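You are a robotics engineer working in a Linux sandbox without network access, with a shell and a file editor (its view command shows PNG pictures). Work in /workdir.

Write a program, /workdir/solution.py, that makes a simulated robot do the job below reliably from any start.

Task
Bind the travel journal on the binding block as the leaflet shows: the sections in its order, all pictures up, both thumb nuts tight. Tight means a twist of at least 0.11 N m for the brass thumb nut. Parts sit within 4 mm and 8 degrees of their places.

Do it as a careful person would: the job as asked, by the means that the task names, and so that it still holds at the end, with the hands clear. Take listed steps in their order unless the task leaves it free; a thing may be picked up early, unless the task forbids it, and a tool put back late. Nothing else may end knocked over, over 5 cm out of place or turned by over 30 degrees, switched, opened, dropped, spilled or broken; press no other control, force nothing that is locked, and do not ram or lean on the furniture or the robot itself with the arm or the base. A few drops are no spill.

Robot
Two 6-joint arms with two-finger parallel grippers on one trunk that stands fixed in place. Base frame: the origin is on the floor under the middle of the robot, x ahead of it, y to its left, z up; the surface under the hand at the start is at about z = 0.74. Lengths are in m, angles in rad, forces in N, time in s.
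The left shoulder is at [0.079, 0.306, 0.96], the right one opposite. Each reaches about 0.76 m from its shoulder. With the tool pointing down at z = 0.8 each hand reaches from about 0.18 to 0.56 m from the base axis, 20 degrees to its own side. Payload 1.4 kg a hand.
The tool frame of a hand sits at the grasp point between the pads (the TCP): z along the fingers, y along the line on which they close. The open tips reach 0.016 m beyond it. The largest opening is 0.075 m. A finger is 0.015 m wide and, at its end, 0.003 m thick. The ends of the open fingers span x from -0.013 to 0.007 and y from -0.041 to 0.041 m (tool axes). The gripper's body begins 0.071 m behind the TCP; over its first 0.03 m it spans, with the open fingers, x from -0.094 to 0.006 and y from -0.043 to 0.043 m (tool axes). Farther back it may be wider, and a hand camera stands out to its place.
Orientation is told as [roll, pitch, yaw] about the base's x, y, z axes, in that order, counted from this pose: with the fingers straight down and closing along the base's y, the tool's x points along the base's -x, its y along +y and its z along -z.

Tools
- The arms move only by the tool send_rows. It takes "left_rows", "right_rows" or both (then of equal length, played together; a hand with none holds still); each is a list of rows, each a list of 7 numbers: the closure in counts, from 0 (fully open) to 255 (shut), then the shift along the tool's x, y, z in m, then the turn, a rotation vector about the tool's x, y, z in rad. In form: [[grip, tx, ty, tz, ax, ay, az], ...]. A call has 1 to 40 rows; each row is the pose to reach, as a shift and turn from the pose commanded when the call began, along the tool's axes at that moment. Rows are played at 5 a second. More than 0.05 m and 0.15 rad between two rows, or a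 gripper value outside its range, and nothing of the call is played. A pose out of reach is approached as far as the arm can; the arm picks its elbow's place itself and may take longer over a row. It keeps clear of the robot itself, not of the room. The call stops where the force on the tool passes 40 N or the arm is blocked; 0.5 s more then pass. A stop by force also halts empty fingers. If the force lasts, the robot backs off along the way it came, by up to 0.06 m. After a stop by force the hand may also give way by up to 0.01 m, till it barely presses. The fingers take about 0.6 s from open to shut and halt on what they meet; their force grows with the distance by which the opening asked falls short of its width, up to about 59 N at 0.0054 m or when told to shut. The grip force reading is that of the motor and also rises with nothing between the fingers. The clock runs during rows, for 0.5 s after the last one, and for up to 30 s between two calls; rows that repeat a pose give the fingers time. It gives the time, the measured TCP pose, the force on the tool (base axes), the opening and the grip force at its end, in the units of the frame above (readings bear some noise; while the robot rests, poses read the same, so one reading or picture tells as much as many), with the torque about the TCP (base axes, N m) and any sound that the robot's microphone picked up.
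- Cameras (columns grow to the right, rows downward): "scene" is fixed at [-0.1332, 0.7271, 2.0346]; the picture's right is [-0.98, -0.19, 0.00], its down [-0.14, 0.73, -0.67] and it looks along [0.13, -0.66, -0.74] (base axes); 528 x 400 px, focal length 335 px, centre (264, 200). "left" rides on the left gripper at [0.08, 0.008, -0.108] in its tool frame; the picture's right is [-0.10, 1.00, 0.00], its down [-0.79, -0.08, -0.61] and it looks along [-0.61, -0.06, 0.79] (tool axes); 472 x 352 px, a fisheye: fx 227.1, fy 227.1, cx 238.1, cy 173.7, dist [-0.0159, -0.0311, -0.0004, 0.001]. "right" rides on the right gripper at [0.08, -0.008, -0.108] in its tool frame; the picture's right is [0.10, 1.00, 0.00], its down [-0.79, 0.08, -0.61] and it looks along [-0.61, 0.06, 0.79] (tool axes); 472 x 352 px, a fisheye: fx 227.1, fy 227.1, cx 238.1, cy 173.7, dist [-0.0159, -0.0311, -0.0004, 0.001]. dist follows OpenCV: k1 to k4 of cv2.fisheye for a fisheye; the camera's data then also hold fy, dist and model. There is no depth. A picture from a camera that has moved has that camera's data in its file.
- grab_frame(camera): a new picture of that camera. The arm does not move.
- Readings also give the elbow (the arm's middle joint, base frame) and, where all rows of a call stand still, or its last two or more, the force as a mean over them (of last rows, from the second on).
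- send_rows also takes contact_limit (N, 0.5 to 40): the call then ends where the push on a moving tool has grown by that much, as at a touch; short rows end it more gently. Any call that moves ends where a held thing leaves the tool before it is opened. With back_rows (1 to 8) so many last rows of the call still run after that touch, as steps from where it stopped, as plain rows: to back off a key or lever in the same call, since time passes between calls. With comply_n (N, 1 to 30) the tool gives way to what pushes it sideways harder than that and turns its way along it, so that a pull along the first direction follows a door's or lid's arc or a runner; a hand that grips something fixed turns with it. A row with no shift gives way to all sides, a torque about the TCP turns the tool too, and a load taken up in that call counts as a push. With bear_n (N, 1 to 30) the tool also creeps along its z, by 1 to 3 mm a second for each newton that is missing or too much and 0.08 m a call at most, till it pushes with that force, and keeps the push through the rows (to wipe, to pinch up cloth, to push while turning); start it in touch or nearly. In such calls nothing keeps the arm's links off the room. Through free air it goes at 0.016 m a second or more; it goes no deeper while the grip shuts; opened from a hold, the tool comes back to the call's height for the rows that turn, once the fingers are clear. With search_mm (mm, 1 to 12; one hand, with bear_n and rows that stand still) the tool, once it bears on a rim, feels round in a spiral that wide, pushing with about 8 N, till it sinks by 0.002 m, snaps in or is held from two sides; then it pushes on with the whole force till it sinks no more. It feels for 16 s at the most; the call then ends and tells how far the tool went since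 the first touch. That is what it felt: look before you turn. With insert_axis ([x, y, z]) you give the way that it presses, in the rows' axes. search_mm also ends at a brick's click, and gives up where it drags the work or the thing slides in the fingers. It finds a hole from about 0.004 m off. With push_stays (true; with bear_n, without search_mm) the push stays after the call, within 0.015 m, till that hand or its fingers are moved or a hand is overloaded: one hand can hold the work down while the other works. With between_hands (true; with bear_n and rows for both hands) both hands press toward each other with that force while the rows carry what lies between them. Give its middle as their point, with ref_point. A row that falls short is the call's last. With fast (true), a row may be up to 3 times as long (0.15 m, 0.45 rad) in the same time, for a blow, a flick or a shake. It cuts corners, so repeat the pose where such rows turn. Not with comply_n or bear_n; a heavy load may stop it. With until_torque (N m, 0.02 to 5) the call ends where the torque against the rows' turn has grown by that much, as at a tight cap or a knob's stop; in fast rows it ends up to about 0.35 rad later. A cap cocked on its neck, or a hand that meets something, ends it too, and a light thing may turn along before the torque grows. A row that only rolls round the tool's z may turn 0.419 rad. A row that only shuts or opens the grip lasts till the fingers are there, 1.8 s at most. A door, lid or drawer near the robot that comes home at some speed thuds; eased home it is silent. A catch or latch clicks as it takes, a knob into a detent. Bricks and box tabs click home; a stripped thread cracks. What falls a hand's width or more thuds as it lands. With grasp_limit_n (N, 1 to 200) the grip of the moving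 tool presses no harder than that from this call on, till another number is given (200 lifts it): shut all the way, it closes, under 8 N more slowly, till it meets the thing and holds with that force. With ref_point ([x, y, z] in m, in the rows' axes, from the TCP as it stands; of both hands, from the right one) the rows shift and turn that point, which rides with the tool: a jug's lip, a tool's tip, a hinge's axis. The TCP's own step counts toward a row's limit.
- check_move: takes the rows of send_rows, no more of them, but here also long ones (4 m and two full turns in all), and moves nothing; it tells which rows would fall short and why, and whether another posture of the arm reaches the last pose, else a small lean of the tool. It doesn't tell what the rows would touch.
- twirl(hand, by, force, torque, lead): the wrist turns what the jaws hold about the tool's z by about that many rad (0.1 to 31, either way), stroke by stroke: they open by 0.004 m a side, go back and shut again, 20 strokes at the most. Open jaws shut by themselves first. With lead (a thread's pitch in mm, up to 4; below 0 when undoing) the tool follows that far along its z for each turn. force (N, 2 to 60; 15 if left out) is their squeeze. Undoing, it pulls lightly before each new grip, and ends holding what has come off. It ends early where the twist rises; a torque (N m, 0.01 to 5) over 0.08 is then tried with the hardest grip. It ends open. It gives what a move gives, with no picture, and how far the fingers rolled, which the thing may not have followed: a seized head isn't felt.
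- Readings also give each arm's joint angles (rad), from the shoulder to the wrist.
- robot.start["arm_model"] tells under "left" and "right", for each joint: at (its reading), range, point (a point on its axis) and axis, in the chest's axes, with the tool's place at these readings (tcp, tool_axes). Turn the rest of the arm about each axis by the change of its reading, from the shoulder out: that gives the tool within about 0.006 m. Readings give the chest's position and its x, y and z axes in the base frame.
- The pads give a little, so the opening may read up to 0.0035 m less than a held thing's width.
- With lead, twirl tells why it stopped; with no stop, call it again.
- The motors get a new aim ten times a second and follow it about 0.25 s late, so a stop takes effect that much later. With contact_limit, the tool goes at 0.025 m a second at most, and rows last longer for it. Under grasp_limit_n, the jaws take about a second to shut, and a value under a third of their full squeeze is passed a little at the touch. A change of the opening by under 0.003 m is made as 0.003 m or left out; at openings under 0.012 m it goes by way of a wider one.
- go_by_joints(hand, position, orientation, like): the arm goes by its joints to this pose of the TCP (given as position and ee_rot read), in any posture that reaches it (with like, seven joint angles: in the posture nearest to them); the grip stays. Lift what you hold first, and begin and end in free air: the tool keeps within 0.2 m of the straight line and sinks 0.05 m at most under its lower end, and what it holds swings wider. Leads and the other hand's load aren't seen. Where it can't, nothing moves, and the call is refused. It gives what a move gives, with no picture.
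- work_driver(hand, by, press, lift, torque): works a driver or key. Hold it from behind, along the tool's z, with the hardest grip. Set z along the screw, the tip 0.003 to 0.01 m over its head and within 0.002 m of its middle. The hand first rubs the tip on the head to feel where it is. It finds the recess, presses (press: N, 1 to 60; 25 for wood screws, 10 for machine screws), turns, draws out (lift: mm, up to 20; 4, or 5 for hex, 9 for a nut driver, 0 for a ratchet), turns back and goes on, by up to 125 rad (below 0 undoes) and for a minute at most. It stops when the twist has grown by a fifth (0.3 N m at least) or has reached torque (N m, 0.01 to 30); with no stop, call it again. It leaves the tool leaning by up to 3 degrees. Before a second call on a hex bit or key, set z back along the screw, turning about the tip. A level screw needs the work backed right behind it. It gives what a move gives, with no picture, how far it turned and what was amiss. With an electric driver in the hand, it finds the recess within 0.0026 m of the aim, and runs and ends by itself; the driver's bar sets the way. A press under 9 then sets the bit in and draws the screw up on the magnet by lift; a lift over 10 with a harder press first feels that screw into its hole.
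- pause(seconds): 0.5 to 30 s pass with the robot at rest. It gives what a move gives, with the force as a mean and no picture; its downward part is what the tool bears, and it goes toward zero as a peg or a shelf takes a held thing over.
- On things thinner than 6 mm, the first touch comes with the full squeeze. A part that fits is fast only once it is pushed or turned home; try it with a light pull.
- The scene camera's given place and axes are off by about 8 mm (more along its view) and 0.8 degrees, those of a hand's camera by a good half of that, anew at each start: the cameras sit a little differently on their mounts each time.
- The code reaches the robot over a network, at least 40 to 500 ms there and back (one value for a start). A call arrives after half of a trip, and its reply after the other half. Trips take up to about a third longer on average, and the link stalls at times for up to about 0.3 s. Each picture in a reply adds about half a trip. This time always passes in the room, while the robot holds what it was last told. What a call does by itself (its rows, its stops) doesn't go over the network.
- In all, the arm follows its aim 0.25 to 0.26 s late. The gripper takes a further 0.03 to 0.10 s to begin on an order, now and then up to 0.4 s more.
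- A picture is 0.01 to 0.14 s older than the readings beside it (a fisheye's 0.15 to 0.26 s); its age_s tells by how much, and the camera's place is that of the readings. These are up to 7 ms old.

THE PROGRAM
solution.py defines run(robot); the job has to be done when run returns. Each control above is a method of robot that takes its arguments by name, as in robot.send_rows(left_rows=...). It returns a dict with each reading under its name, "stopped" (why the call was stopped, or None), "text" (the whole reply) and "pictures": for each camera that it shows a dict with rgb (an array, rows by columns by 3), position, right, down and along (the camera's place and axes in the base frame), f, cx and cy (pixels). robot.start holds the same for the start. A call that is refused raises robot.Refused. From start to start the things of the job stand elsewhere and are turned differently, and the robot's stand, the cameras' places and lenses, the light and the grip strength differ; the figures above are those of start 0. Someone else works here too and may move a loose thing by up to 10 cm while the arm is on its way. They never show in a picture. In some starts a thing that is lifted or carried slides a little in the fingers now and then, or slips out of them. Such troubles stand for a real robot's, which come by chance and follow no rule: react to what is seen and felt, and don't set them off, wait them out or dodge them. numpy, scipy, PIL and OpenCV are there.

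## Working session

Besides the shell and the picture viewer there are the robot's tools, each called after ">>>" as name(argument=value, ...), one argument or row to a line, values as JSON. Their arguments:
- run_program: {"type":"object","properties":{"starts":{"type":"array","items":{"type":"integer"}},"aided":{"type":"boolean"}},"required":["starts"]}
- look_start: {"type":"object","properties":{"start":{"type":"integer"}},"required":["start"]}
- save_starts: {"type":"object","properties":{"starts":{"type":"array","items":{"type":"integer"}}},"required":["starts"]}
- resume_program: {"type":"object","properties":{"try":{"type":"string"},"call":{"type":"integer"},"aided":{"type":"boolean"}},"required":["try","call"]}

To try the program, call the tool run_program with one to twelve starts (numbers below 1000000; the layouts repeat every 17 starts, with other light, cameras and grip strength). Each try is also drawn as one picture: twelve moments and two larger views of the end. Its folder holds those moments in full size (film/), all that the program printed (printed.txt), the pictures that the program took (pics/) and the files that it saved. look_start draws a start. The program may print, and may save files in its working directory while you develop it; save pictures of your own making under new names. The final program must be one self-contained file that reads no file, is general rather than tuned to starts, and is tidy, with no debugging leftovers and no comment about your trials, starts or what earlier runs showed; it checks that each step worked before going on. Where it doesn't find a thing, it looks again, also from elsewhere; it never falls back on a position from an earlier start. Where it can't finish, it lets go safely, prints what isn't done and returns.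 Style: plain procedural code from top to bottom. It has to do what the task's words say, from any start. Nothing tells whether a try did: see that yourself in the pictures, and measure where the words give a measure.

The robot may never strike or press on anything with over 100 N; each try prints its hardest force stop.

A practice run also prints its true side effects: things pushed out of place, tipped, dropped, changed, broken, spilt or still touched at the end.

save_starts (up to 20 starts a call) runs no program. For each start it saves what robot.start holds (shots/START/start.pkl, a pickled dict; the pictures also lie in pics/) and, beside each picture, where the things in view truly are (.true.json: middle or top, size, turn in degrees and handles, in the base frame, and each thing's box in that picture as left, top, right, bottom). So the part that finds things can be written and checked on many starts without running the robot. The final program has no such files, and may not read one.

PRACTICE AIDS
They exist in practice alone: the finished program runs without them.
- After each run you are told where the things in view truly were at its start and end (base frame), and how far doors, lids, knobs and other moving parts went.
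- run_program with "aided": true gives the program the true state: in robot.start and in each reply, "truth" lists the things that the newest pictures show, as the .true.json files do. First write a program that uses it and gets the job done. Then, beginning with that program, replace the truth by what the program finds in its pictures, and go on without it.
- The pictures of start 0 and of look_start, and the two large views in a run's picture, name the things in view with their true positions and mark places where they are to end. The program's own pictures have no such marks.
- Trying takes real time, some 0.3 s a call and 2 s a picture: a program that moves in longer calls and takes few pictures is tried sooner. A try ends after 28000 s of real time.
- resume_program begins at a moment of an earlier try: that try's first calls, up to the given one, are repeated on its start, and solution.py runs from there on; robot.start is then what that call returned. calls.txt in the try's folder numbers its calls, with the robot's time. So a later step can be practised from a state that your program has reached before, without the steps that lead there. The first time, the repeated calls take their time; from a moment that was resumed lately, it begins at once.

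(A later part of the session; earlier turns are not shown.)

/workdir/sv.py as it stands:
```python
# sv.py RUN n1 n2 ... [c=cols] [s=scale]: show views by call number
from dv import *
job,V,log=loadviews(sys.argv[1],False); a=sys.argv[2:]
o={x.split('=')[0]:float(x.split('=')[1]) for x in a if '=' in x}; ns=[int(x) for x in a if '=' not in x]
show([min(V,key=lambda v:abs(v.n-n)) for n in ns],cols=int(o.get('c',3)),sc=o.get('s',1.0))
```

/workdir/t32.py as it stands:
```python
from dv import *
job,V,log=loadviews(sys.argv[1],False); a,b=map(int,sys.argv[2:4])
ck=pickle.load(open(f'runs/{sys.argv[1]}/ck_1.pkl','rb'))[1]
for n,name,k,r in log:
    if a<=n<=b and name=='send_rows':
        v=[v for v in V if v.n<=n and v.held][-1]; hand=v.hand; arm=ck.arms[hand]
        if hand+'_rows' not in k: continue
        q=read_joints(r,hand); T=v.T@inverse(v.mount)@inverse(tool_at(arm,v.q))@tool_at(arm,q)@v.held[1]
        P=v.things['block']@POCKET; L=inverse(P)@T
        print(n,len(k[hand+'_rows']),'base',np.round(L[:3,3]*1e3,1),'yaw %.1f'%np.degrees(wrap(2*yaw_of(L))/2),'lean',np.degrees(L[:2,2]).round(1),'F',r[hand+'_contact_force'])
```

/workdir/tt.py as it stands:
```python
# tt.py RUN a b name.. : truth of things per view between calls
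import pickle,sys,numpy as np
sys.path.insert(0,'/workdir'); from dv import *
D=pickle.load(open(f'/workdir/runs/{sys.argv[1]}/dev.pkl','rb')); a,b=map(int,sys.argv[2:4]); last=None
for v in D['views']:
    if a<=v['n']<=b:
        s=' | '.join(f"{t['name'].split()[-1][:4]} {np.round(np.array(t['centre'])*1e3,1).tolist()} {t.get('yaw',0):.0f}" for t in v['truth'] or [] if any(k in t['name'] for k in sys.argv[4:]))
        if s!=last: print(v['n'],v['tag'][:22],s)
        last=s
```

```bash
cd /workdir && cat harness.py dv.py
```

```text
# ================================================================ development harness (not part of the final program)
import pickle, sys, time, traceback, os
np.set_printoptions(linewidth=220, suppress=True, precision=2)
RESUME = None
STOP_AFTER = None
TR = Record(file=None, depth=0, robot=None)


class Spy:
    def __init__(s, robot, n=0):
        s.r = robot; s.start = robot.start; s.Refused = robot.Refused; s.n = n; s.t = robot.start.get('time', 0)
        s.truth = robot.start.get('truth'); s.log = []; s.views = []; s.tag = ''; s.last = robot.start

    def __getattr__(s, n):
        f = getattr(s.r, n)

        def g(**k):
            s.n += 1
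            try:
                r = f(**k)
            except s.Refused as e:
                say(f'[REFUSED {n}: {e}]'); raise
            s.t = r.get('time', s.t); s.truth = r.get('truth', s.truth)
            if 'left_position' in r: s.last = r
            s.log.append((s.n, n, k, {a: b for a, b in r.items() if a not in ('pictures', 'truth')}))
            if r.get('stopped'): say(f'[STOPPED {n}: {r["stopped"]}]')
            for line in r.get('text', '').splitlines():
                if 'sound' in line.lower() or 'heard' in line.lower(): say('[SOUND ' + line + ']')
            return r
        return g


def say(text):
    TR.file.write(f'{TR.robot.n:4d} {TR.robot.t:6.0f} ' + ' ' * TR.depth + text + '\n'); TR.file.flush()


def brief(x):
    if x is None or isinstance(x, (bool, np.bool_, str, int)): return str(x)
    if isinstance(x, (float, np.floating)): return f'{x:.4g}'
    if isinstance(x, np.ndarray) and x.shape == (4, 4):
        return '<%.1f %.1f %.1f y%.1f l%.1f>' % (*(x[:3, 3] * 1e3), np.degrees(yaw_of(x)), np.degrees(np.arccos(np.clip(abs(x[2, 2]), 0, 1))))
    if isinstance(x, np.ndarray): return str(np.round(x * 1e3, 1)) if x.size < 7 else '.'
    if isinstance(x, Record):
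        d = vars(x)
        if 'robot' in d: return ''
        if 'hand' in d and 'image' not in d: return x.hand[0].upper()
        if 'grasp' in d and 'goal' in d:
            g = x.grasp; R = g.T[:3, :3]
            return f"{x.arm.hand[0].upper()} c{x.cost:.1f} p{brief(g.point)} t{np.degrees(g.tilt):.0f} r{np.degrees(np.arcsin(R[2,1])):.0f} y{np.degrees(np.arctan2(-R[0,1],R[1,1])):.0f}" + (' via' + brief(x.goal.T) if x.goal.floor else '')
        if 'support' in d: return f"fit s{x.support:.2f} v{x.seen:.2f} m{d.get('merit', 0):.2f} {brief(x.T)}"
        if 'low' in d and 'tilt' in d: return f"{x.arm.hand[0].upper()} t{np.degrees(x.tilt):.0f} {x.low:.2f}..{x.high:.2f}"
        if 'first' in d: return f"{x.arm.hand[0].upper()} {brief(x.first)} {brief(x.last)}"
        if 'contact' in d: return f"c{brief(x.contact)} d{brief(x.direction)} l{x.length:.3f}"
        return ''
    if isinstance(x, (tuple, list)): return '(' + ','.join(brief(y) for y in x) + ')' if len(x) < 5 else '.'
    return ''


def traced(name, nest, args=True, when=None):
    f = globals()[name]

    def g(*a, **k):
        caller = sys._getframe(1).f_code.co_name
        if when and caller not in when: return f(*a, **k)
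        head = name + ' ' + (' '.join(filter(None, (brief(x) for x in a))) if args else '')
        if nest: say(head); TR.depth += 1
        t0 = time.process_time()
        try:
            r = f(*a, **k)
        except RuntimeError as e:
            if not getattr(e, 'said', 0): say(f'!! {name}: {e}'); e.said = 1
            raise
        finally:
            TR.depth -= nest
        dt = time.process_time() - t0
        if not nest: say(head + ' -> ' + brief(r) + (f' ({dt:.0f}s cpu)' if dt > 3 else ''))
        elif r is not None: say(' ' + name + ' -> ' + brief(r))
        return r
    globals()[name] = g


for _n in 'survey feel_nut set_bar stand_bar_on_block lay_plate put_washer put_nut square_stack tighten pick put_down slide inspect_small inspect_plate find_block free_hands bar_is_seated plate_is_down clear_away'.split():
    if _n in globals(): traced(_n, 1, _n != 'put_down')
for _n in 'see see_held too_high rub_in feel_floor plan_slide plan_hook plan_strokes grip_nut likely_places'.split():
    if _n in globals(): traced(_n, 0, _n in ('see', 'likely_places'))
traced('plan_move', 0, False); traced('settle', 0, False); traced('swing', 0, False); traced("look_at_block", 0, False)
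traced('fit_outline', 0, False, ("block_in", "plate_is_down", 'grip_nut', 'see', 'inspect_plate'))
traced('fit_small', 0, False, ('see', 'bar_is_seated', 'thread_ring', 'tighten', 'inspect_small'))
_set_grip = set_grip


def set_grip(job, arm, gap, *a, **k):
    _set_grip(job, arm, gap, *a, **k)
    if gap == 0: say(f'shut -> {arm.opening * 1e3:.1f}')


DROP = {}
DROPPED = {}
_pick = pick


def pick(job, name, plan):
    ok = _pick(job, name, plan)
    DROPPED[name] = DROPPED.get(name, 0) + ok
    if ok and DROPPED[name] in DROP.get(kind_of(name), ()):
        arm, chance = plan.arm, np.random.default_rng(int(job.robot.t * 10))
        lift(job, arm, chance.uniform(0.001, 0.025))
        arm.gap = min(plan.grasp.width + 0.008, FULL_OPENING)
        try:
            move(job, arm, within_reach(arm, shifted(tool_of(arm), np.r_[chance.normal(size=2) * 0.01, 0.05])), speed=0.12)
        except RuntimeError:
            set_grip(job, arm, arm.gap, rows=4)
        say('## forced drop of ' + name)
        raise RuntimeError('forced drop')
    return ok


_look = look


def look(job, arm):
    v = _look(job, arm); r = job.robot
    r.views.append(dict(n=r.n, tag=sys._getframe(1).f_code.co_name + ':' + r.tag, hand=arm.hand, q=v.q, T=v.T.copy(),
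                        rgb=np.round(v.image * GREY).astype(np.uint8), opening=arm.opening, mount=arm.mount, lens=arm.lens, truth=r.truth,
                        held=None if arm.held is None else (arm.held.name, arm.held.T.copy()), things={k: t.T.copy() for k, t in job.things.items()}))
    return v


def checkpoint(job, name):
    r = job.robot; job.robot = None
    pickle.dump((r.n, job), open(f'ck_{name}.pkl', 'wb')); job.robot = r
    say(f'## checkpoint {name}')


_persist = persist
STEP = Record(k=0)


def persist(job, step, *arguments):
    TR.job = job
    job.robot.tag = arguments[0] if arguments else ''
    if RESUME and STEP.k <= RESUME[1]:
        if STEP.k == RESUME[1]:
            n, old = pickle.load(open(f'/workdir/runs/{RESUME[0]}/ck_{RESUME[1]}.pkl', 'rb'))
            vars(old).setdefault("handled", set()); old.robot = job.robot; old.robot.n = n; vars(job).update(vars(old))
        elif STEP.k == 0:
            job.order = pickle.load(open(f'/workdir/runs/{RESUME[0]}/ck_0.pkl', 'rb'))[1].order
        STEP.k += 1
        return
    if STOP_AFTER is not None and STEP.k > STOP_AFTER: return
    _persist(job, step, *arguments)
    checkpoint(job, STEP.k); STEP.k += 1


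_run = run
if RESUME:
    new_job = lambda robot: Record(robot=robot)


def run(robot):
    TR.file = open('trace.txt', 'w'); TR.robot = Spy(robot); STEP.k = 0; TR.depth = 0; DROPPED.clear()
    try:
        _run(TR.robot)
    except Exception:
        say(traceback.format_exc()); print(traceback.format_exc()[-600:])
    finally:
        pickle.dump(dict(views=TR.robot.views, log=TR.robot.log), open('dev.pkl', 'wb')); checkpoint(TR.job, 'end')
        text = open('trace.txt').read()
        print(f'calls {TR.robot.n} t {TR.robot.t:.0f} pictures {len(TR.robot.views)} mishaps {text.count("!!")}')
import glob,pickle,sys
for f in sorted(glob.glob('/workdir/src/*.py')): exec(compile(open(f).read(),f,'exec'))
np.set_printoptions(linewidth=220,suppress=True,precision=2)
def nominal(h):
    R=Rotation.from_rotvec([-0.4967,-0.5476,1.6012] if h=='left' else [-0.5334,-0.4838,1.4155]).as_matrix()
    return pose((0.08,0.008*SIDE[h],-0.108),R)
def oldviews(d):
    log=pickle.load(open(f'/workdir/runs/{d}/log.pkl','rb')); last=log[0][2]; V=[]; prev={h:None for h in HANDS}; cmd={}
    for n,k,r in log:
        if r and 'left_position' in r: last=r
        if n=='cmd': cmd[k['h']]=pose(k['p'],k['R'])
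        if n=='grab_frame':
            h=k['camera']; pic=r['pictures'][h]; Tt=read_pose(last,h)
            V.append(Record(hand=h,rgb=pic['rgb'],image=pic['rgb'].astype(np.float32)/110,lens=make_lens(pic),opening=last[h+'_opening'],tool=Tt,q=joints_for(h,Tt),qc=joints_for(h,cmd[h]),reply=last))
    M={}
    for h in HANDS:
        w=[v for v in V if v.hand==h and v.tool[2,3]>1.1 and v.opening>0.07]
        if w: M[h],s=find_mount(w[0],nominal(h),w[0].opening); print(d,h,difference(M[h],nominal(h))*1e3,round(s,2))
        else: M[h]=nominal(h)
    for v in V: v.mount=M[v.hand]; v.T=v.tool@v.mount; v.clear=clear_mask(v.lens,v.mount,v.opening)
    return V
def draw(view,items,sc=3,box=None,mask=True):
    rgb=view.rgb.copy()
    if mask: rgb[...,2]=np.where(view.clear>0,rgb[...,2],np.maximum(rgb[...,2],110))
    im=cv2.resize(rgb[...,::-1],None,fx=sc,fy=sc,interpolation=cv2.INTER_CUBIC)
    for uv,col in items:
        for u in np.reshape(uv,(-1,2)): cv2.circle(im,tuple(np.round(((u+0.5)*sc-0.5)*16).astype(int).tolist()),16,col,-1,cv2.LINE_AA,shift=4)
    if box is not None: x,y,w,h=[int(b*sc) for b in box]; im=im[max(y,0):y+h,max(x,0):x+w]
    return np.ascontiguousarray(im[::-1,::-1])
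def fitpts(view,f):
    if not f.count: return []
    return [(f.found.pixels[f.good],(0,255,0)),(f.found.pixels[~f.good],(0,0,255))]
def sheet(ims,out,cols):
    H=max(i.shape[0] for i in ims); W=max(i.shape[1] for i in ims)
    ims=[cv2.copyMakeBorder(i,0,H-i.shape[0]+2,0,W-i.shape[1]+2,0) for i in ims]
    while len(ims)%cols: ims.append(np.zeros_like(ims[0]))
    cv2.imwrite(out,np.vstack([np.hstack(ims[i:i+cols]) for i in range(0,len(ims),cols)]))
COLS=[(200,0,0),(0,140,0),(0,0,220),(160,0,160),(0,140,200),(120,120,0),(0,0,0),(120,120,120)]
def plot(series,w=300,h=260,title='',line=True):
    im=np.full((h,w,3),255,np.uint8); X=np.concatenate([s[0] for s in series]); Y=np.concatenate([s[1] for s in series])
    x0,x1,y0,y1=X.min(),X.max()+1e-9,Y.min(),Y.max()+1e-9
    f=lambda x,y:(int(30+(x-x0)/(x1-x0)*(w-36)),int(h-16-(y-y0)/(y1-y0)*(h-30)))
    def ticks(a,b):
        s=10**np.floor(np.log10((b-a)/2.5)); s*=[1,2,5][int(np.searchsorted([2,5],(b-a)/2.5/s))]; return np.arange(np.ceil(a/s),b/s)*s
    for t in ticks(x0,x1): cv2.line(im,f(t,y0),f(t,y1),(220,220,220)); cv2.putText(im,f'{t:g}',(f(t,y0)[0]-8,h-3),0,0.35,(0,0,0))
    for t in ticks(y0,y1): cv2.line(im,f(x0,t),f(x1,t),(220,220,220)); cv2.putText(im,f'{t:g}',(1,f(x0,t)[1]+3),0,0.35,(0,0,0))
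    for k,(x,y) in enumerate(series):
        P=[f(a,b) for a,b in zip(x,y)]
        if line: cv2.polylines(im,[np.array(P)],False,COLS[k%8],1,cv2.LINE_AA)
        for p in P: cv2.circle(im,p,1+(not line),COLS[k%8],-1)
    cv2.putText(im,title,(34,11),0,0.4,(0,0,0)); return im
def rect(view,P,z,u0,u1,v0,v1,res=0.00025,grid=10):
    U,W=np.meshgrid(np.arange(u0,u1,res)+res/2,np.arange(v1,v0,-res)-res/2); uv=project(view,apply(P,np.stack([U,W,U*0+z],-1)))
    im=cv2.remap(view.rgb,uv.astype(np.float32),None,cv2.INTER_CUBIC)[...,::-1].copy(); ov=im.copy()
    for x in range(int(np.ceil(u0*1000/grid))*grid,int(u1*1000)+1,grid):
        c=int(round((x/1000-u0)/res)); cv2.line(ov,(c,0),(c,9999),(255,255,255) if x else (0,255,255))
        if x%(2*grid)==0: cv2.putText(im,str(x),(c+2,10),0,0.4,(255,255,255));cv2.putText(ov,str(x),(c+2,10),0,0.4,(255,255,255))
    for y in range(int(np.ceil(v0*1000/grid))*grid,int(v1*1000)+1,grid):
        c=int(round((v1-y/1000)/res)); cv2.line(ov,(0,c),(9999,c),(255,255,255) if y else (0,255,255))
        if y%(2*grid)==0: cv2.putText(im,str(y),(2,c-2),0,0.4,(255,255,255));cv2.putText(ov,str(y),(2,c-2),0,0.4,(255,255,255))
    return cv2.addWeighted(im,0.7,ov,0.3,0)
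NAMES={'black':'back','brown':'front','binding':'block'}
def truth_poses(T):
    out={}
    for t in T:
        if 'yaw' not in t: continue
        n=t['name'].split()[0]; n=NAMES.get(n,n)
        if 'section' in t['name'] or 'cover' in t['name']: out[n]=flat_pose(*t['centre'][:2],t['centre'][2]+0.002,np.radians(t['yaw']))
        elif n=='block': out[n]=flat_pose(*t['centre'][:2],0.77,np.radians(t['yaw']))
    return out
def quiet(f,*a):
    import io,contextlib
    with contextlib.redirect_stdout(io.StringIO()): return f(*a)

# ---- dev harness
import os,time,traceback
class Spy:
    def __init__(s,robot,n=0): s.r=robot; s.start=robot.start; s.Refused=robot.Refused; s.n=n; s.last=robot.start; s.t=robot.start.get('time',0); s.truth=robot.start.get('truth'); s.log=[]; s.views=[]; s.tag=''
    def __getattr__(s,n):
        f=getattr(s.r,n)
        def g(**k):
            s.n+=1
            r=f(**k); s.t=r.get('time',s.t); s.truth=r.get('truth',s.truth)
            if 'left_position' in r: s.last=r
            s.log.append((s.n,n,k,{a:b for a,b in r.items() if a not in('pictures','truth')}))
            if r.get('stopped'): print(f'   [call {s.n} {n} stopped: {r["stopped"]}]')
            return r
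        return g
_look=look
def look(job,arm):
    v=_look(job,arm); r=job.robot
    r.views.append(dict(n=r.n,tag=sys._getframe(1).f_code.co_name+':'+r.tag,hand=arm.hand,q=v.q,T=v.T.copy(),rgb=np.round(v.image*GREY).astype(np.uint8),opening=arm.opening,mount=arm.mount,lens=arm.lens,truth=r.truth,held=None if arm.held is None else (arm.held.name,arm.held.T.copy()),things={k:t.T.copy() for k,t in job.things.items()}))
    return v
def checkpoint(job,name):
    r=job.robot; job.robot=None
    pickle.dump((r.n,job),open(f'ck_{name}.pkl','wb')); job.robot=r; print(f'## checkpoint {name} call {r.n} t={r.t}')
def restore(robot,path):
    n,job=pickle.load(open(path,'rb')); job.robot=Spy(robot,n); return job
def finish(job):
    r=job.robot; pickle.dump(dict(views=r.views,log=r.log),open('dev.pkl','wb')); checkpoint(job,'end')
def loadviews(d,recal=True):
    D=pickle.load(open(f'/workdir/runs/{d}/dev.pkl','rb')); job=pickle.load(open(f'/workdir/runs/{d}/ck_end.pkl','rb'))[1]; V=[]
    for x in D['views']:
        v=Record(**x); v.arm=job.arms[v.hand]; v.image=v.rgb.astype(np.float32)/GREY; v.clear=clear_mask(v.lens,v.arm.mount,v.opening)
        if recal: placed(v)
        V.append(v)
    return job,V,D['log']
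def mm(T): return np.round(np.r_[T[:3,3]*1000,np.degrees(yaw_of(T))],1)
def show(V,out='v/a.png',cols=3,sc=1.2):
    ims=[]
    for v in V:
        im=cv2.resize(np.ascontiguousarray(v.rgb[::-1,::-1,::-1]),None,fx=sc,fy=sc,interpolation=cv2.INTER_CUBIC)
        cv2.putText(im,f'{v.n} {v.hand[0]} {v.tag}',(3,14),0,0.45,(0,255,255),1); ims.append(im)
    sheet(ims,out,cols)
def all_truth(job):
    out=[]
    for T in [job.robot.start.get('truth')]+[v['truth'] for v in job.robot.views]:
        for t in T or []:
            if 'centre' in t and not any(o['name']==t['name'] and np.linalg.norm(np.subtract(o['centre'],t['centre']))<0.004 for o in out): out.append(t)
    return out
def report(job):
    T=truth_poses(all_truth(job))
    print('errors',job.errors[:15]*1e3,job.errors[15:]*1e3,len(job.sightings))
    for n in FLAT_THINGS:
        print(n,(mm(job.things[n].T)-mm(T[n])) if n in job.things and n in T else 'MISSING' if n not in job.things else 'notruth',end='; ')
    print()
def recal(job,V):
    V=[v for v in V if v.tag[:5]!='learn' and 'hand' not in v.tag]
    for it in range(2):
        job.sightings=[]
        for v in V:
            for n in FLAT_THINGS:
                t=job.things[n]; f=fit_outline(placed(v),t.T,outline_of(n),CLOSE*2,(5,3,2.5,2))
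                if f.support>0.65 and f.seen>0.45 and distance(v.T,t.T)<0.3: note_sighting(job,v,f,t)
        calibrate(job,3)
    for v in V: placed(v)
def truth_shift(job):
    T=truth_poses(job.truth); return np.r_[np.median([job.things[n].T[:2,3]-T[n][:2,3] for n in T if n in job.things],0),0]
def zoom(v,p,half=0.02,size=240,items=(),gamma=1):
    c=project(v,p); r=half*v.lens.f/np.linalg.norm(np.subtract(p,v.T[:3,3])); k=size/(2*r)
    A=np.array([[-k,0,size/2+k*c[0]],[0,-k,size/2+k*c[1]]]); im=cv2.warpAffine((255*(v.rgb[...,::-1]/255.)**gamma).astype(np.uint8),A,(size,size),flags=cv2.INTER_CUBIC)
    for uv,col in items:
        for u in np.reshape(uv,(-1,2)): cv2.circle(im,tuple(np.round((A@np.r_[u,1])*16).astype(int).tolist()),14,col,-1,cv2.LINE_AA,shift=4)
    return im
def read_pose(reply, hand):
    return pose(reply[hand + "_position"], Rotation.from_euler("xyz", reply[hand + "_ee_rot"]).as_matrix() @ TOOL_DOWN)
```

```bash
cd /workdir && python tt.py 039_start100 66 100 bar block; python t32.py 039_start100 66 82; echo; python tt.py 039_start96 64 135 bar;  python t32.py 039_start96 66 82; python sv.py 039_start100 70 83 86 88 94 96 c=3 s=1.0; cp v/a.png v/a100.png; python sv.py 039_start96 69 81 84 89 92 94 98 101 108 c=3 s=1.0
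```

```text
68 feel_height: bloc [518.0, 42.0, 755.0] -99 | bar [525.0, 95.0, 800.0] -100
70 look_at_block: bloc [518.0, 42.0, 755.0] -99 | bar [526.0, 118.0, 813.0] -99
83 checking_views: bloc [518.0, 42.0, 755.0] -99 | bar [524.0, 80.0, 774.0] 81
66 39 base [20.6 -0.  15.4] yaw 1.2 lean [0.1 0.7] F [0.2, -0.2, 0.1]
67 10 base [21.5  1.1  3.8] yaw 1.1 lean [0. 0.] F [2.6, -0.9, -0.8]
69 22 base [-2.6 -1.2 15.7] yaw 0.7 lean [0.3 0.2] F [-0.8, -0.1, 0.5]
71 9 base [1.6 1.7 7.8] yaw 0.3 lean [ 0.3 -0.5] F [0.1, 0.2, 0.7]
72 3 base [2.4 3.5 9.4] yaw 0.3 lean [ 0.  -0.8] F [-1.9, 0.7, -0.9]
73 3 base [2.3 2.9 8.8] yaw 0.3 lean [ 0.1 -0.7] F [0.4, -0.4, -0.5]
74 9 base [1.3 0.4 2. ] yaw 0.3 lean [0.3 0.1] F [-1.4, 0.7, 3.8]
75 11 base [-1.3  0.7  1.6] yaw 0.4 lean [0.8 0.3] F [-0.6, 0.6, 4.3]
76 16 base [1.8 0.8 1.6] yaw 0.3 lean [0.3 0.2] F [-0.2, 0.6, 5.5]
77 15 base [-0.3  0.5  1.8] yaw 0.3 lean [0.7 0.1] F [3.0, -2.7, 5.8]
78 16 base [1.4 0.7 1.8] yaw 0.4 lean [0.1 0.2] F [2.2, 0.7, 6.3]
79 17 base [-0.5  1.4  1.3] yaw 0.3 lean [0.8 0. ] F [-3.1, 0.2, 3.6]
80 26 base [ 0.7 -0.1  1.3] yaw 0.3 lean [0.5 0.3] F [-1.4, 0.1, 3.4]
81 4 base [ 0.5 -1.2 -0.2] yaw 0.3 lean [0.6 0.6] F [0.6, 0.2, 0.0]
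82 8 base [ 0.7  0.  32.5] yaw 0.3 lean [0.5 0.2] F [-0.6, 0.4, -1.4]

64 pick: bar [358.0, 66.0, 817.0] 135
67 feel_height: bar [359.0, 43.0, 800.0] 97
69 look_at_block: bar [363.0, 19.0, 813.0] 98
81 checking_views: bar [366.0, 19.0, 796.0] 97
98 pick: bar [363.0, 21.0, 812.0] 97
101 look_at_block: bar [354.0, 93.0, 828.0] -138
108 look_at: bar [419.0, 112.0, 754.0] 12
124 pick: bar [420.0, 111.0, 771.0] 12
127 look_at_block: bar [354.0, 63.0, 823.0] 90
129 look_at_block: bar [354.0, 115.0, 828.0] 90
132 put_down: bar [356.0, 62.0, 818.0] 90
66 10 base [24.4  2.4  3.8] yaw -1.1 lean [-0.3 -0. ] F [-0.9, 0.6, 7.0]
68 23 base [-0.4  2.4 17.8] yaw 1.1 lean [-0.2 -0.3] F [-0.2, -0.4, -0.2]
70 9 base [-0.7 -1.9  7.8] yaw -0.4 lean [ 0.4 -0. ] F [-0.7, -0.5, 0.0]
71 3 base [-3.  -3.9  8.6] yaw -0.4 lean [0.9 0.4] F [-0.3, -0.3, -1.4]
72 3 base [-1.5 -1.8  9.1] yaw -0.5 lean [0.5 0.1] F [-0.5, 0.4, -0.8]
73 3 base [-1.5 -1.8  9.1] yaw -0.5 lean [0.5 0.1] F [-1.2, 0.7, -1.1]
74 3 base [-3.6 -3.3  9.1] yaw -0.5 lean [0.9 0.4] F [-0.2, -0.1, -0.8]
75 3 base [-0.8 -1.3  9.1] yaw -0.5 lean [ 0.4 -0. ] F [0.1, -0.3, -0.6]
76 3 base [-2.9 -2.8  9.1] yaw -0.5 lean [0.8 0.3] F [0.7, -1.7, -0.8]
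77 10 base [ 0.6 -1.2  0.3] yaw -0.4 lean [-0.2 -0.4] F [0.1, -0.4, 3.5]
78 24 base [-0.4 -0.9  0.5] yaw -0.5 lean [-0.3 -0.5] F [-1.8, 1.1, 1.3]
79 4 base [-0.4 -0.9  0.5] yaw -0.5 lean [-0.3 -0.5] F [-0.7, 1.1, 0.3]
80 8 base [ 0.2 -1.1 30. ] yaw -0.5 lean [-0.4 -0.4] F [-0.2, 0.0, -1.3]
```

View /workdir/v/a100.png

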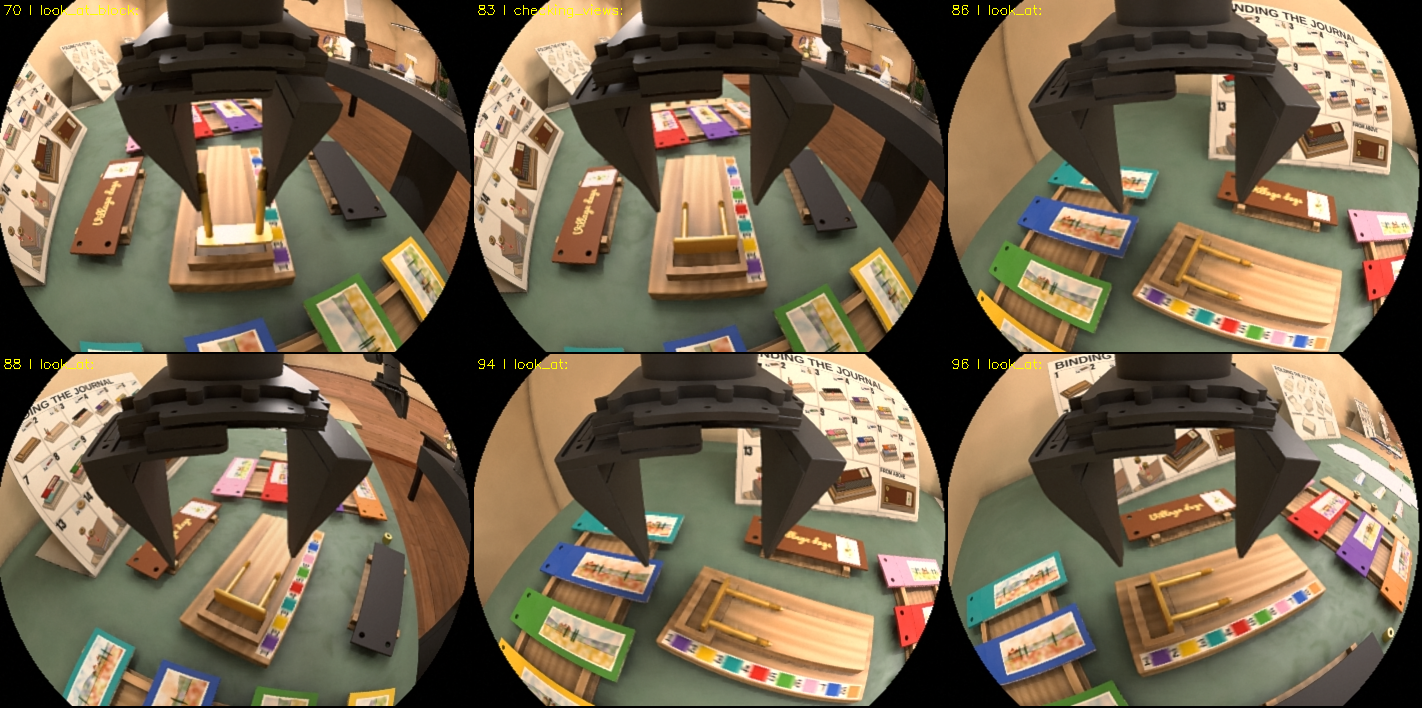

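View /workdir/v/a.png

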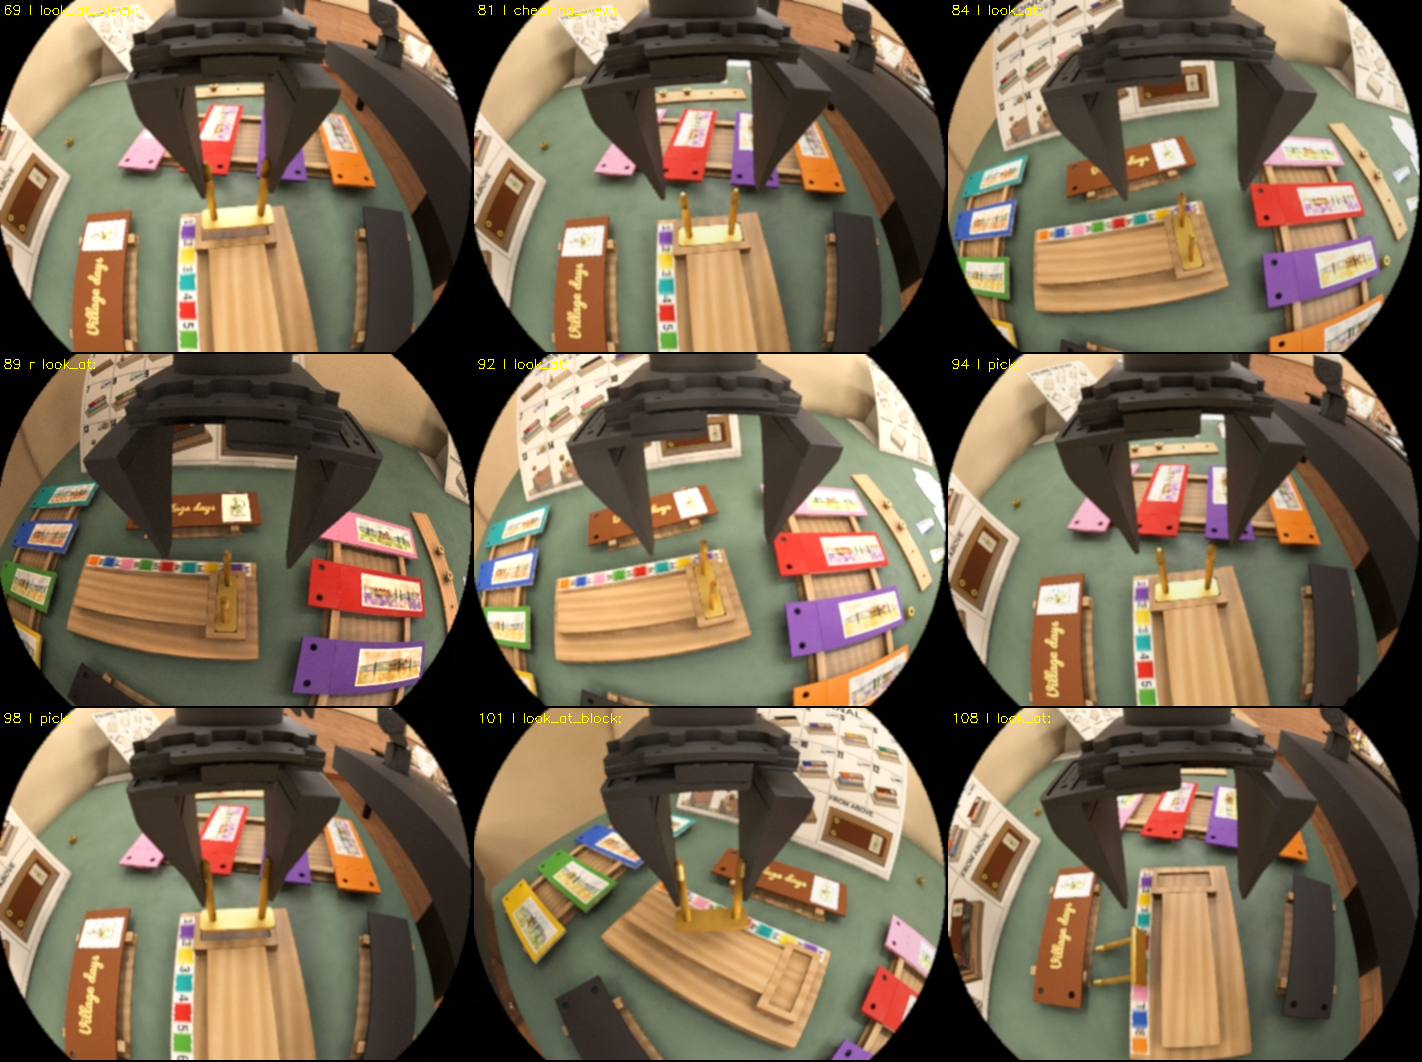

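```bash
cd /workdir && cat src/42_spotting.py
```

```text
# ---------------------------------------------------------------- spotting the small parts

TRAY_Z, BOARD_Z, PEG_Z = 0.744, 0.748, 0.756
LYING_BAR = pose((0, 0, 0.009), turn((0, np.radians(97), 0)))
LYING_RING = pose(R=turn((0, np.pi / 2, 0)))
BAR_INSIDE = np.vstack([patch(-0.005, 0.005, -0.022, 0.022, 0.01) + (0, 0, 0.003),
                        [(0, y, z) for y in (POST_Y, -POST_Y) for z in np.linspace(0.014, 0.054, 6)]])
BAR_OUTSIDE = np.vstack([border(-0.015, 0.015, -0.033, 0.033, 0.015), [(0, y, 0.068) for y in (POST_Y, -POST_Y)],
                         [(0, y, z) for y in (-0.028, 0, 0.028) for z in (0.03, 0.05)]])
STANDING = np.array([0.004, 0.004, 0.002, 0.005, 0.005, 0.08])


def is_lying(T):
    return bool(abs(T[2, 2]) < 0.7)


def step_up(x):
    return np.clip(0.5 + x, 0, 1)


def brass_share(image):
    """How surely each pixel shows brass rather than wood, paint or the table."""
    red = image[..., 0] + 0.02
    green, depth = image[..., 1] / red, (1.25 * image[..., 1] - image[..., 2]) / red
    return (step_up((depth - 0.545) / 0.06) * step_up((0.95 - green) / 0.08) * step_up((green - 0.585) / 0.05)
            * step_up((red - 0.4) / 0.2)).astype(np.float32)


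def leather_share(image):
    """How surely each pixel shows the washers' tan, which bare wood has too."""
    green, blue = (image[..., k] / (image[..., 0] + 0.02) for k in (1, 2))
    return (step_up((green - 0.68) / 0.06) * step_up((0.92 - green) / 0.06) * step_up((0.68 - blue) / 0.1)).astype(np.float32)


def ring(radius, z, count=10):
    angles = np.arange(count) * 2 * np.pi / count
    return np.stack([radius * np.cos(angles), radius * np.sin(angles), np.full(count, z)], 1)


def blobs_of(view, material):
    """Where a picture shows a material; the middle pixel of each patch of it nearby, and its area in square millimetres."""
    share = cv2.GaussianBlur(material(view.image), (0, 0), 1.0) * view.clear
    _, _, stats, middles = cv2.connectedComponentsWithStats((share > 0.4).astype(np.uint8))
    away = np.linalg.norm(on_plane(view, middles[1:], BOARD_Z) - view.T[:3, 3], axis=1)
    areas = stats[1:, cv2.CC_STAT_AREA] * (1000 * away / view.lens.f) ** 2
    return share, [(pixel, area) for pixel, area, d in zip(middles[1:], areas, away) if d < 0.42 and 25 < area < 3000]


def dark_spots(view, z):
    """Places at this height where a dark spot has a brighter, warm ring all round it."""
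    plan = from_above(view, z, 0.001, farthest=0.36)
    grey = cv2.GaussianBlur(plan.image.sum(-1), (0, 0), 1.0)
    steps = np.round(ring(5.5, 0, 8)[:, :2]).astype(int)
    around = np.sort([np.roll(grey * plan.clear, step, (0, 1)) for step in steps], 0)
    warm = cv2.blur(plan.image[..., 0] - plan.image[..., 2], (11, 11)) > 0.2
    depth = (around[1] - cv2.blur(grey, (3, 3))) / (around[4] + 0.3) * warm * (around[0] > 0) * plan.clear
    peaks = np.argwhere((depth > 0.04) & (depth == cv2.dilate(depth, np.ones((9, 9), np.uint8))))
    return [plan.points[i, j] for i, j in sorted(peaks.tolist(), key=lambda at: -depth[at[0], at[1]])[:12]]


def bar_guesses(view, share, pixel):
    """The standing and the lying pose that best cover a patch of brass."""
    guesses = []
    places = on_plane(view, pixel, TABLE_Z + 0.01) + patch(-0.035, 0.035, -0.035, 0.035, 0.0035) - 0.01 * UP
    for stance, span in ((np.eye(4), np.pi), (LYING_BAR, 2 * np.pi)):
        best = []
        for yaw in np.arange(0, span, np.pi / 15):
            T = flat_pose(0, 0, 0, yaw) @ stance
            inside, outside = (sample(share, project(view, places[:, None] + apply(T, points))).mean(1)
                               for points in (BAR_INSIDE, BAR_OUTSIDE))
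            score = inside - 0.6 * outside
            best.append((score.max(), shifted(T, places[score.argmax()])))
        score, T = max(best, key=lambda b: b[0])
        guesses += [T] if score > 0.25 else []
    return guesses


def small_guesses(view, kind):
    share, blobs = blobs_of(view, leather_share if kind == "washer" else brass_share)
    if kind == "bar":
        return [T for pixel, area in blobs if area > 120 for T in bar_guesses(view, share, pixel)]
    radius, half = RING_SIZE[kind]
    middles = [on_plane(view, pixel, TABLE_Z + radius) for pixel, area in blobs if 60 * (kind == "washer") < area < 500]
    yaws = np.arange(0, np.pi, np.pi / (8 if kind == "washer" else 4))
    guesses = [pose(p - UP * half) for p in dark_spots(view, (PEG_Z if kind == "washer" else TABLE_Z) + 2 * half)]
    return guesses + [pose(p) for p in middles] + [flat_pose(*p, yaw) @ LYING_RING for p in middles for yaw in yaws]


def material_fit(view, T, kind):
    """How well the colours on and round a small part at this pose suit it, from 0 to 1."""
    def shown(points):
        pixels = project(view, apply(T, points))
        return sample(view.image, pixels)[sample(view.clear, pixels) > 0.99]

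    eye = apply(inverse(T), view.T[:3, 3])
    if kind == "bar":
        inside, outside = shown(BAR_INSIDE), shown(BAR_OUTSIDE)
    else:
        radius, half = RING_SIZE[kind]
        side = ring(radius, 0, 24)
        inside = shown(np.vstack([ring(0.69 * radius, np.copysign(half, eye[2]))]
                                 + [side[unit(side) @ unit(eye * (1, 1, 0)) > 0.6]] * (kind == "nut" or is_lying(T))))
        outside = shown(ring(2 * radius, 0))
    if len(inside) < 4 or len(outside) < 4:
        return 0.0
    if kind == "washer":
        red, green, blue = np.median(inside, 0)
        tan = step_up((green / red - 0.69) / 0.06) * step_up((0.73 - blue / red) / 0.1)
        return tan * (1 - brass_share(inside).mean())
    glare = 0.7 * (inside[:, 1] * GREY > 215)
    return float(np.clip(1.5 * (np.maximum(brass_share(inside), glare).mean() - brass_share(outside).mean()), 0, 1))


def fit_small(view, T, kind, spread=None):
    """Fits a small part's outline; its merit, from 0 to 1, counts edges and colours."""
    if spread is None:
        spread = np.r_[STANDING[:5], 0.3] if is_lying(T) and kind != "bar" else STANDING
    scale = view.lens.f / np.linalg.norm(T[:3, 3] - view.T[:3, 3])
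    fit = fit_outline(view, T, outline_of(kind), spread, (max(0.004 * scale, 3), max(0.0025 * scale, 2.5), 2, 2))
    fit.merit = fit.support * material_fit(view, fit.T, kind) * min(fit.seen / 0.8, 1) if fit.count else 0.0
    return fit


def spot_small(view, kind):
    """All that looks like a bar, a nut or a washer in a picture, the likeliest first."""
    found = []
    for fit in sorted((fit_small(view, T, kind) for T in small_guesses(view, kind)), key=lambda fit: -fit.merit):
        if fit.merit > 0.3 and all(distance(fit.T, other.T) > 0.012 for other in found):
            found.append(fit)
    return found


def slid_to(view, T, z):
    """The pose moved along the line of sight to this height."""
    ray = T[:3, 3] - view.T[:3, 3]
    return shifted(T, ray * (z - T[2, 3]) / ray[2])


def table_height(T, kind):
    """The height of a small part's frame when it rests on the table in this stance."""
    lying, standing = (LYING_BAR[2, 3], 0) if kind == "bar" else RING_SIZE[kind]
    return TABLE_Z + (lying if is_lying(T) else standing)


def agreed_places(sightings, kind):
    """Poses at which the lines of sight of several views meet, each with its weight, the weightiest first."""
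    places = []
    while sightings and len(places) < 5:
        eyes = np.array([view.T[:3, 3] for view, _ in sightings])
        rays = unit(np.array([fit.T[:3, 3] for _, fit in sightings]) - eyes)
        merits = np.array([fit.merit ** 3 * (0.5 if kind == "washer" and is_lying(fit.T) else 1) for _, fit in sightings])
        options = []
        for (view, fit), merit in zip(sightings, merits):
            for rise in np.arange(0, 0.075, 0.001):
                T = slid_to(view, fit.T, table_height(fit.T, kind) + rise)
                misses = np.linalg.norm(np.cross(T[:3, 3] - eyes, rays), axis=1)
                weight = merits @ np.exp(-0.5 * (misses / 0.002) ** 2) * (1 - 3 * rise) + 0.3 * merit
                options.append(Record(T=T, weight=weight, misses=misses))
        places.append(max(options, key=lambda option: option.weight))
        sightings = [s for s, miss in zip(sightings, places[-1].misses) if miss > 0.008]
    return places


def brass_crossings(views):
    """Points at which the lines of sight to large patches of brass meet; those seen most often come first."""
    lines = [(view.T[:3, 3], view.T[:3, :3] @ rays_of(view.lens, pixel))
             for view in views for pixel, area in blobs_of(view, brass_share)[1] if area > 200]
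    points = [eye + ray * (z - eye[2]) / ray[2] for eye, ray in lines if ray[2] < -0.3 for z in TABLE_Z + np.arange(0, 0.1, 0.003)]
    weights = [sum(np.exp(-0.5 * (np.linalg.norm(np.cross(point - eye, ray)) / 0.006) ** 2) for eye, ray in lines) for point in points]
    crossings = []
    for k in np.argsort(weights)[::-1]:
        if weights[k] > 1.5 and all(np.linalg.norm(points[k] - other) > 0.05 for other in crossings):
            crossings.append(points[k])
    return crossings


def tumbled_bar(views, middle):
    """The pose, at whatever slant, at which a bar round this point suits the views best, with its merit."""
    views = sorted(views, key=lambda view: np.linalg.norm(view.T[:3, 3] - middle) - sample(view.clear, project(view, middle)))[:4]
    shares = [np.where(view.clear > 0, brass_share(view.image), np.float32(0.3)) for view in views]
    centre, chance = pose(0.018 * UP), np.random.default_rng(0)
    poses = np.array([pose(middle, R) for R in Rotation.random(40, random_state=0).as_matrix()])[:, None]
    for step in (3, 1, 1, 1, 0.7, 0.7, 0.5, 0.5, 0.3, 0.3, 0.2, 0.2):
        steps = chance.normal(size=(80, 6)) * np.repeat((0.003 * min(step, 1), 0.2 * step), 3) * (np.arange(80) > 0)[:, None]
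        poses, cover = poses @ np.array([nudged(np.eye(4), each) for each in steps]), 0
        for view, share in zip(views, shares):
            soft = cv2.GaussianBlur(share, (0, 0), 1 + 2.5 * min(step, 1))
            inside, outside = (sample(soft, project(view, apply(poses @ inverse(centre), points))).mean(-1)
                               for points in (BAR_INSIDE, BAR_OUTSIDE))
            cover = cover + inside - 0.6 * outside
        poses = np.take_along_axis(poses, cover.argmax(1)[:, None, None, None], 1)
    options = [fit_in_views(views, T @ inverse(centre), "bar") for T in poses[np.argsort(-cover.max(1))[:6], 0]]
    return max(options, key=lambda option: option.merit)


def fit_in_views(views, T, kind):
    """Fits a small part's pose to several views at once; its merit is the mean of the better views."""
    spread = np.repeat((0.002, 0.06), 3)
    for _ in range(3):
        fits = [fit_small(view, T, kind, spread) for view in views]
        weights = [fit.merit ** 2 * fit.info @ np.linalg.inv(np.eye(6) + 2 * POSE_NOISE @ fit.info) for fit in fits]
        pull = sum(weight @ difference(fit.T, T) for weight, fit in zip(weights, fits))
        T = nudged(T, np.linalg.solve(sum(weights) + np.diag(spread ** -2.0), pull))
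    merits = sorted(fit_small(view, T, kind).merit for view in views)
    return Record(T=T, merit=np.mean(merits[-3:]))
```

```bash
cd /workdir && grep -v "fit_outline\|settle\|swing" runs/039_start96/trace.txt | awk '$1>=130 && $1<=240' | cut -c1-130 | head -50; python tt.py 039_start96 128 215 bar
```

```text
 130    343   look_at_block  -> (,<355.5 92.3 767.1 y98.2 l0.0>)
 130    343   put_down 
 132    348    see_held  -> 0
 135    354  inspect_small bar
 138    360   fit_small  -> fit s0.33 v1.00 m0.13 <358.1 68.9 766.0 y-99.3 l0.1>
 140    366   fit_small  -> fit s0.28 v1.00 m0.03 <356.7 71.6 769.4 y-93.4 l0.0>
 140    366   inspect_small -> False
 150    392  likely_places (,,,) bar -> () (5s cpu)
 180    449  likely_places . bar -> () (14s cpu)
 211    522  likely_places . bar -> () (14s cpu)
 211    522  !! set_bar: the bar is not to be found
 211    522 free_hands 
 213    539 set_bar 
129 look_at_block: bar [354.0, 115.0, 828.0] 90
132 put_down: bar [356.0, 62.0, 818.0] 90
138 look_at: bar [368.0, 40.0, 775.0] -82
```

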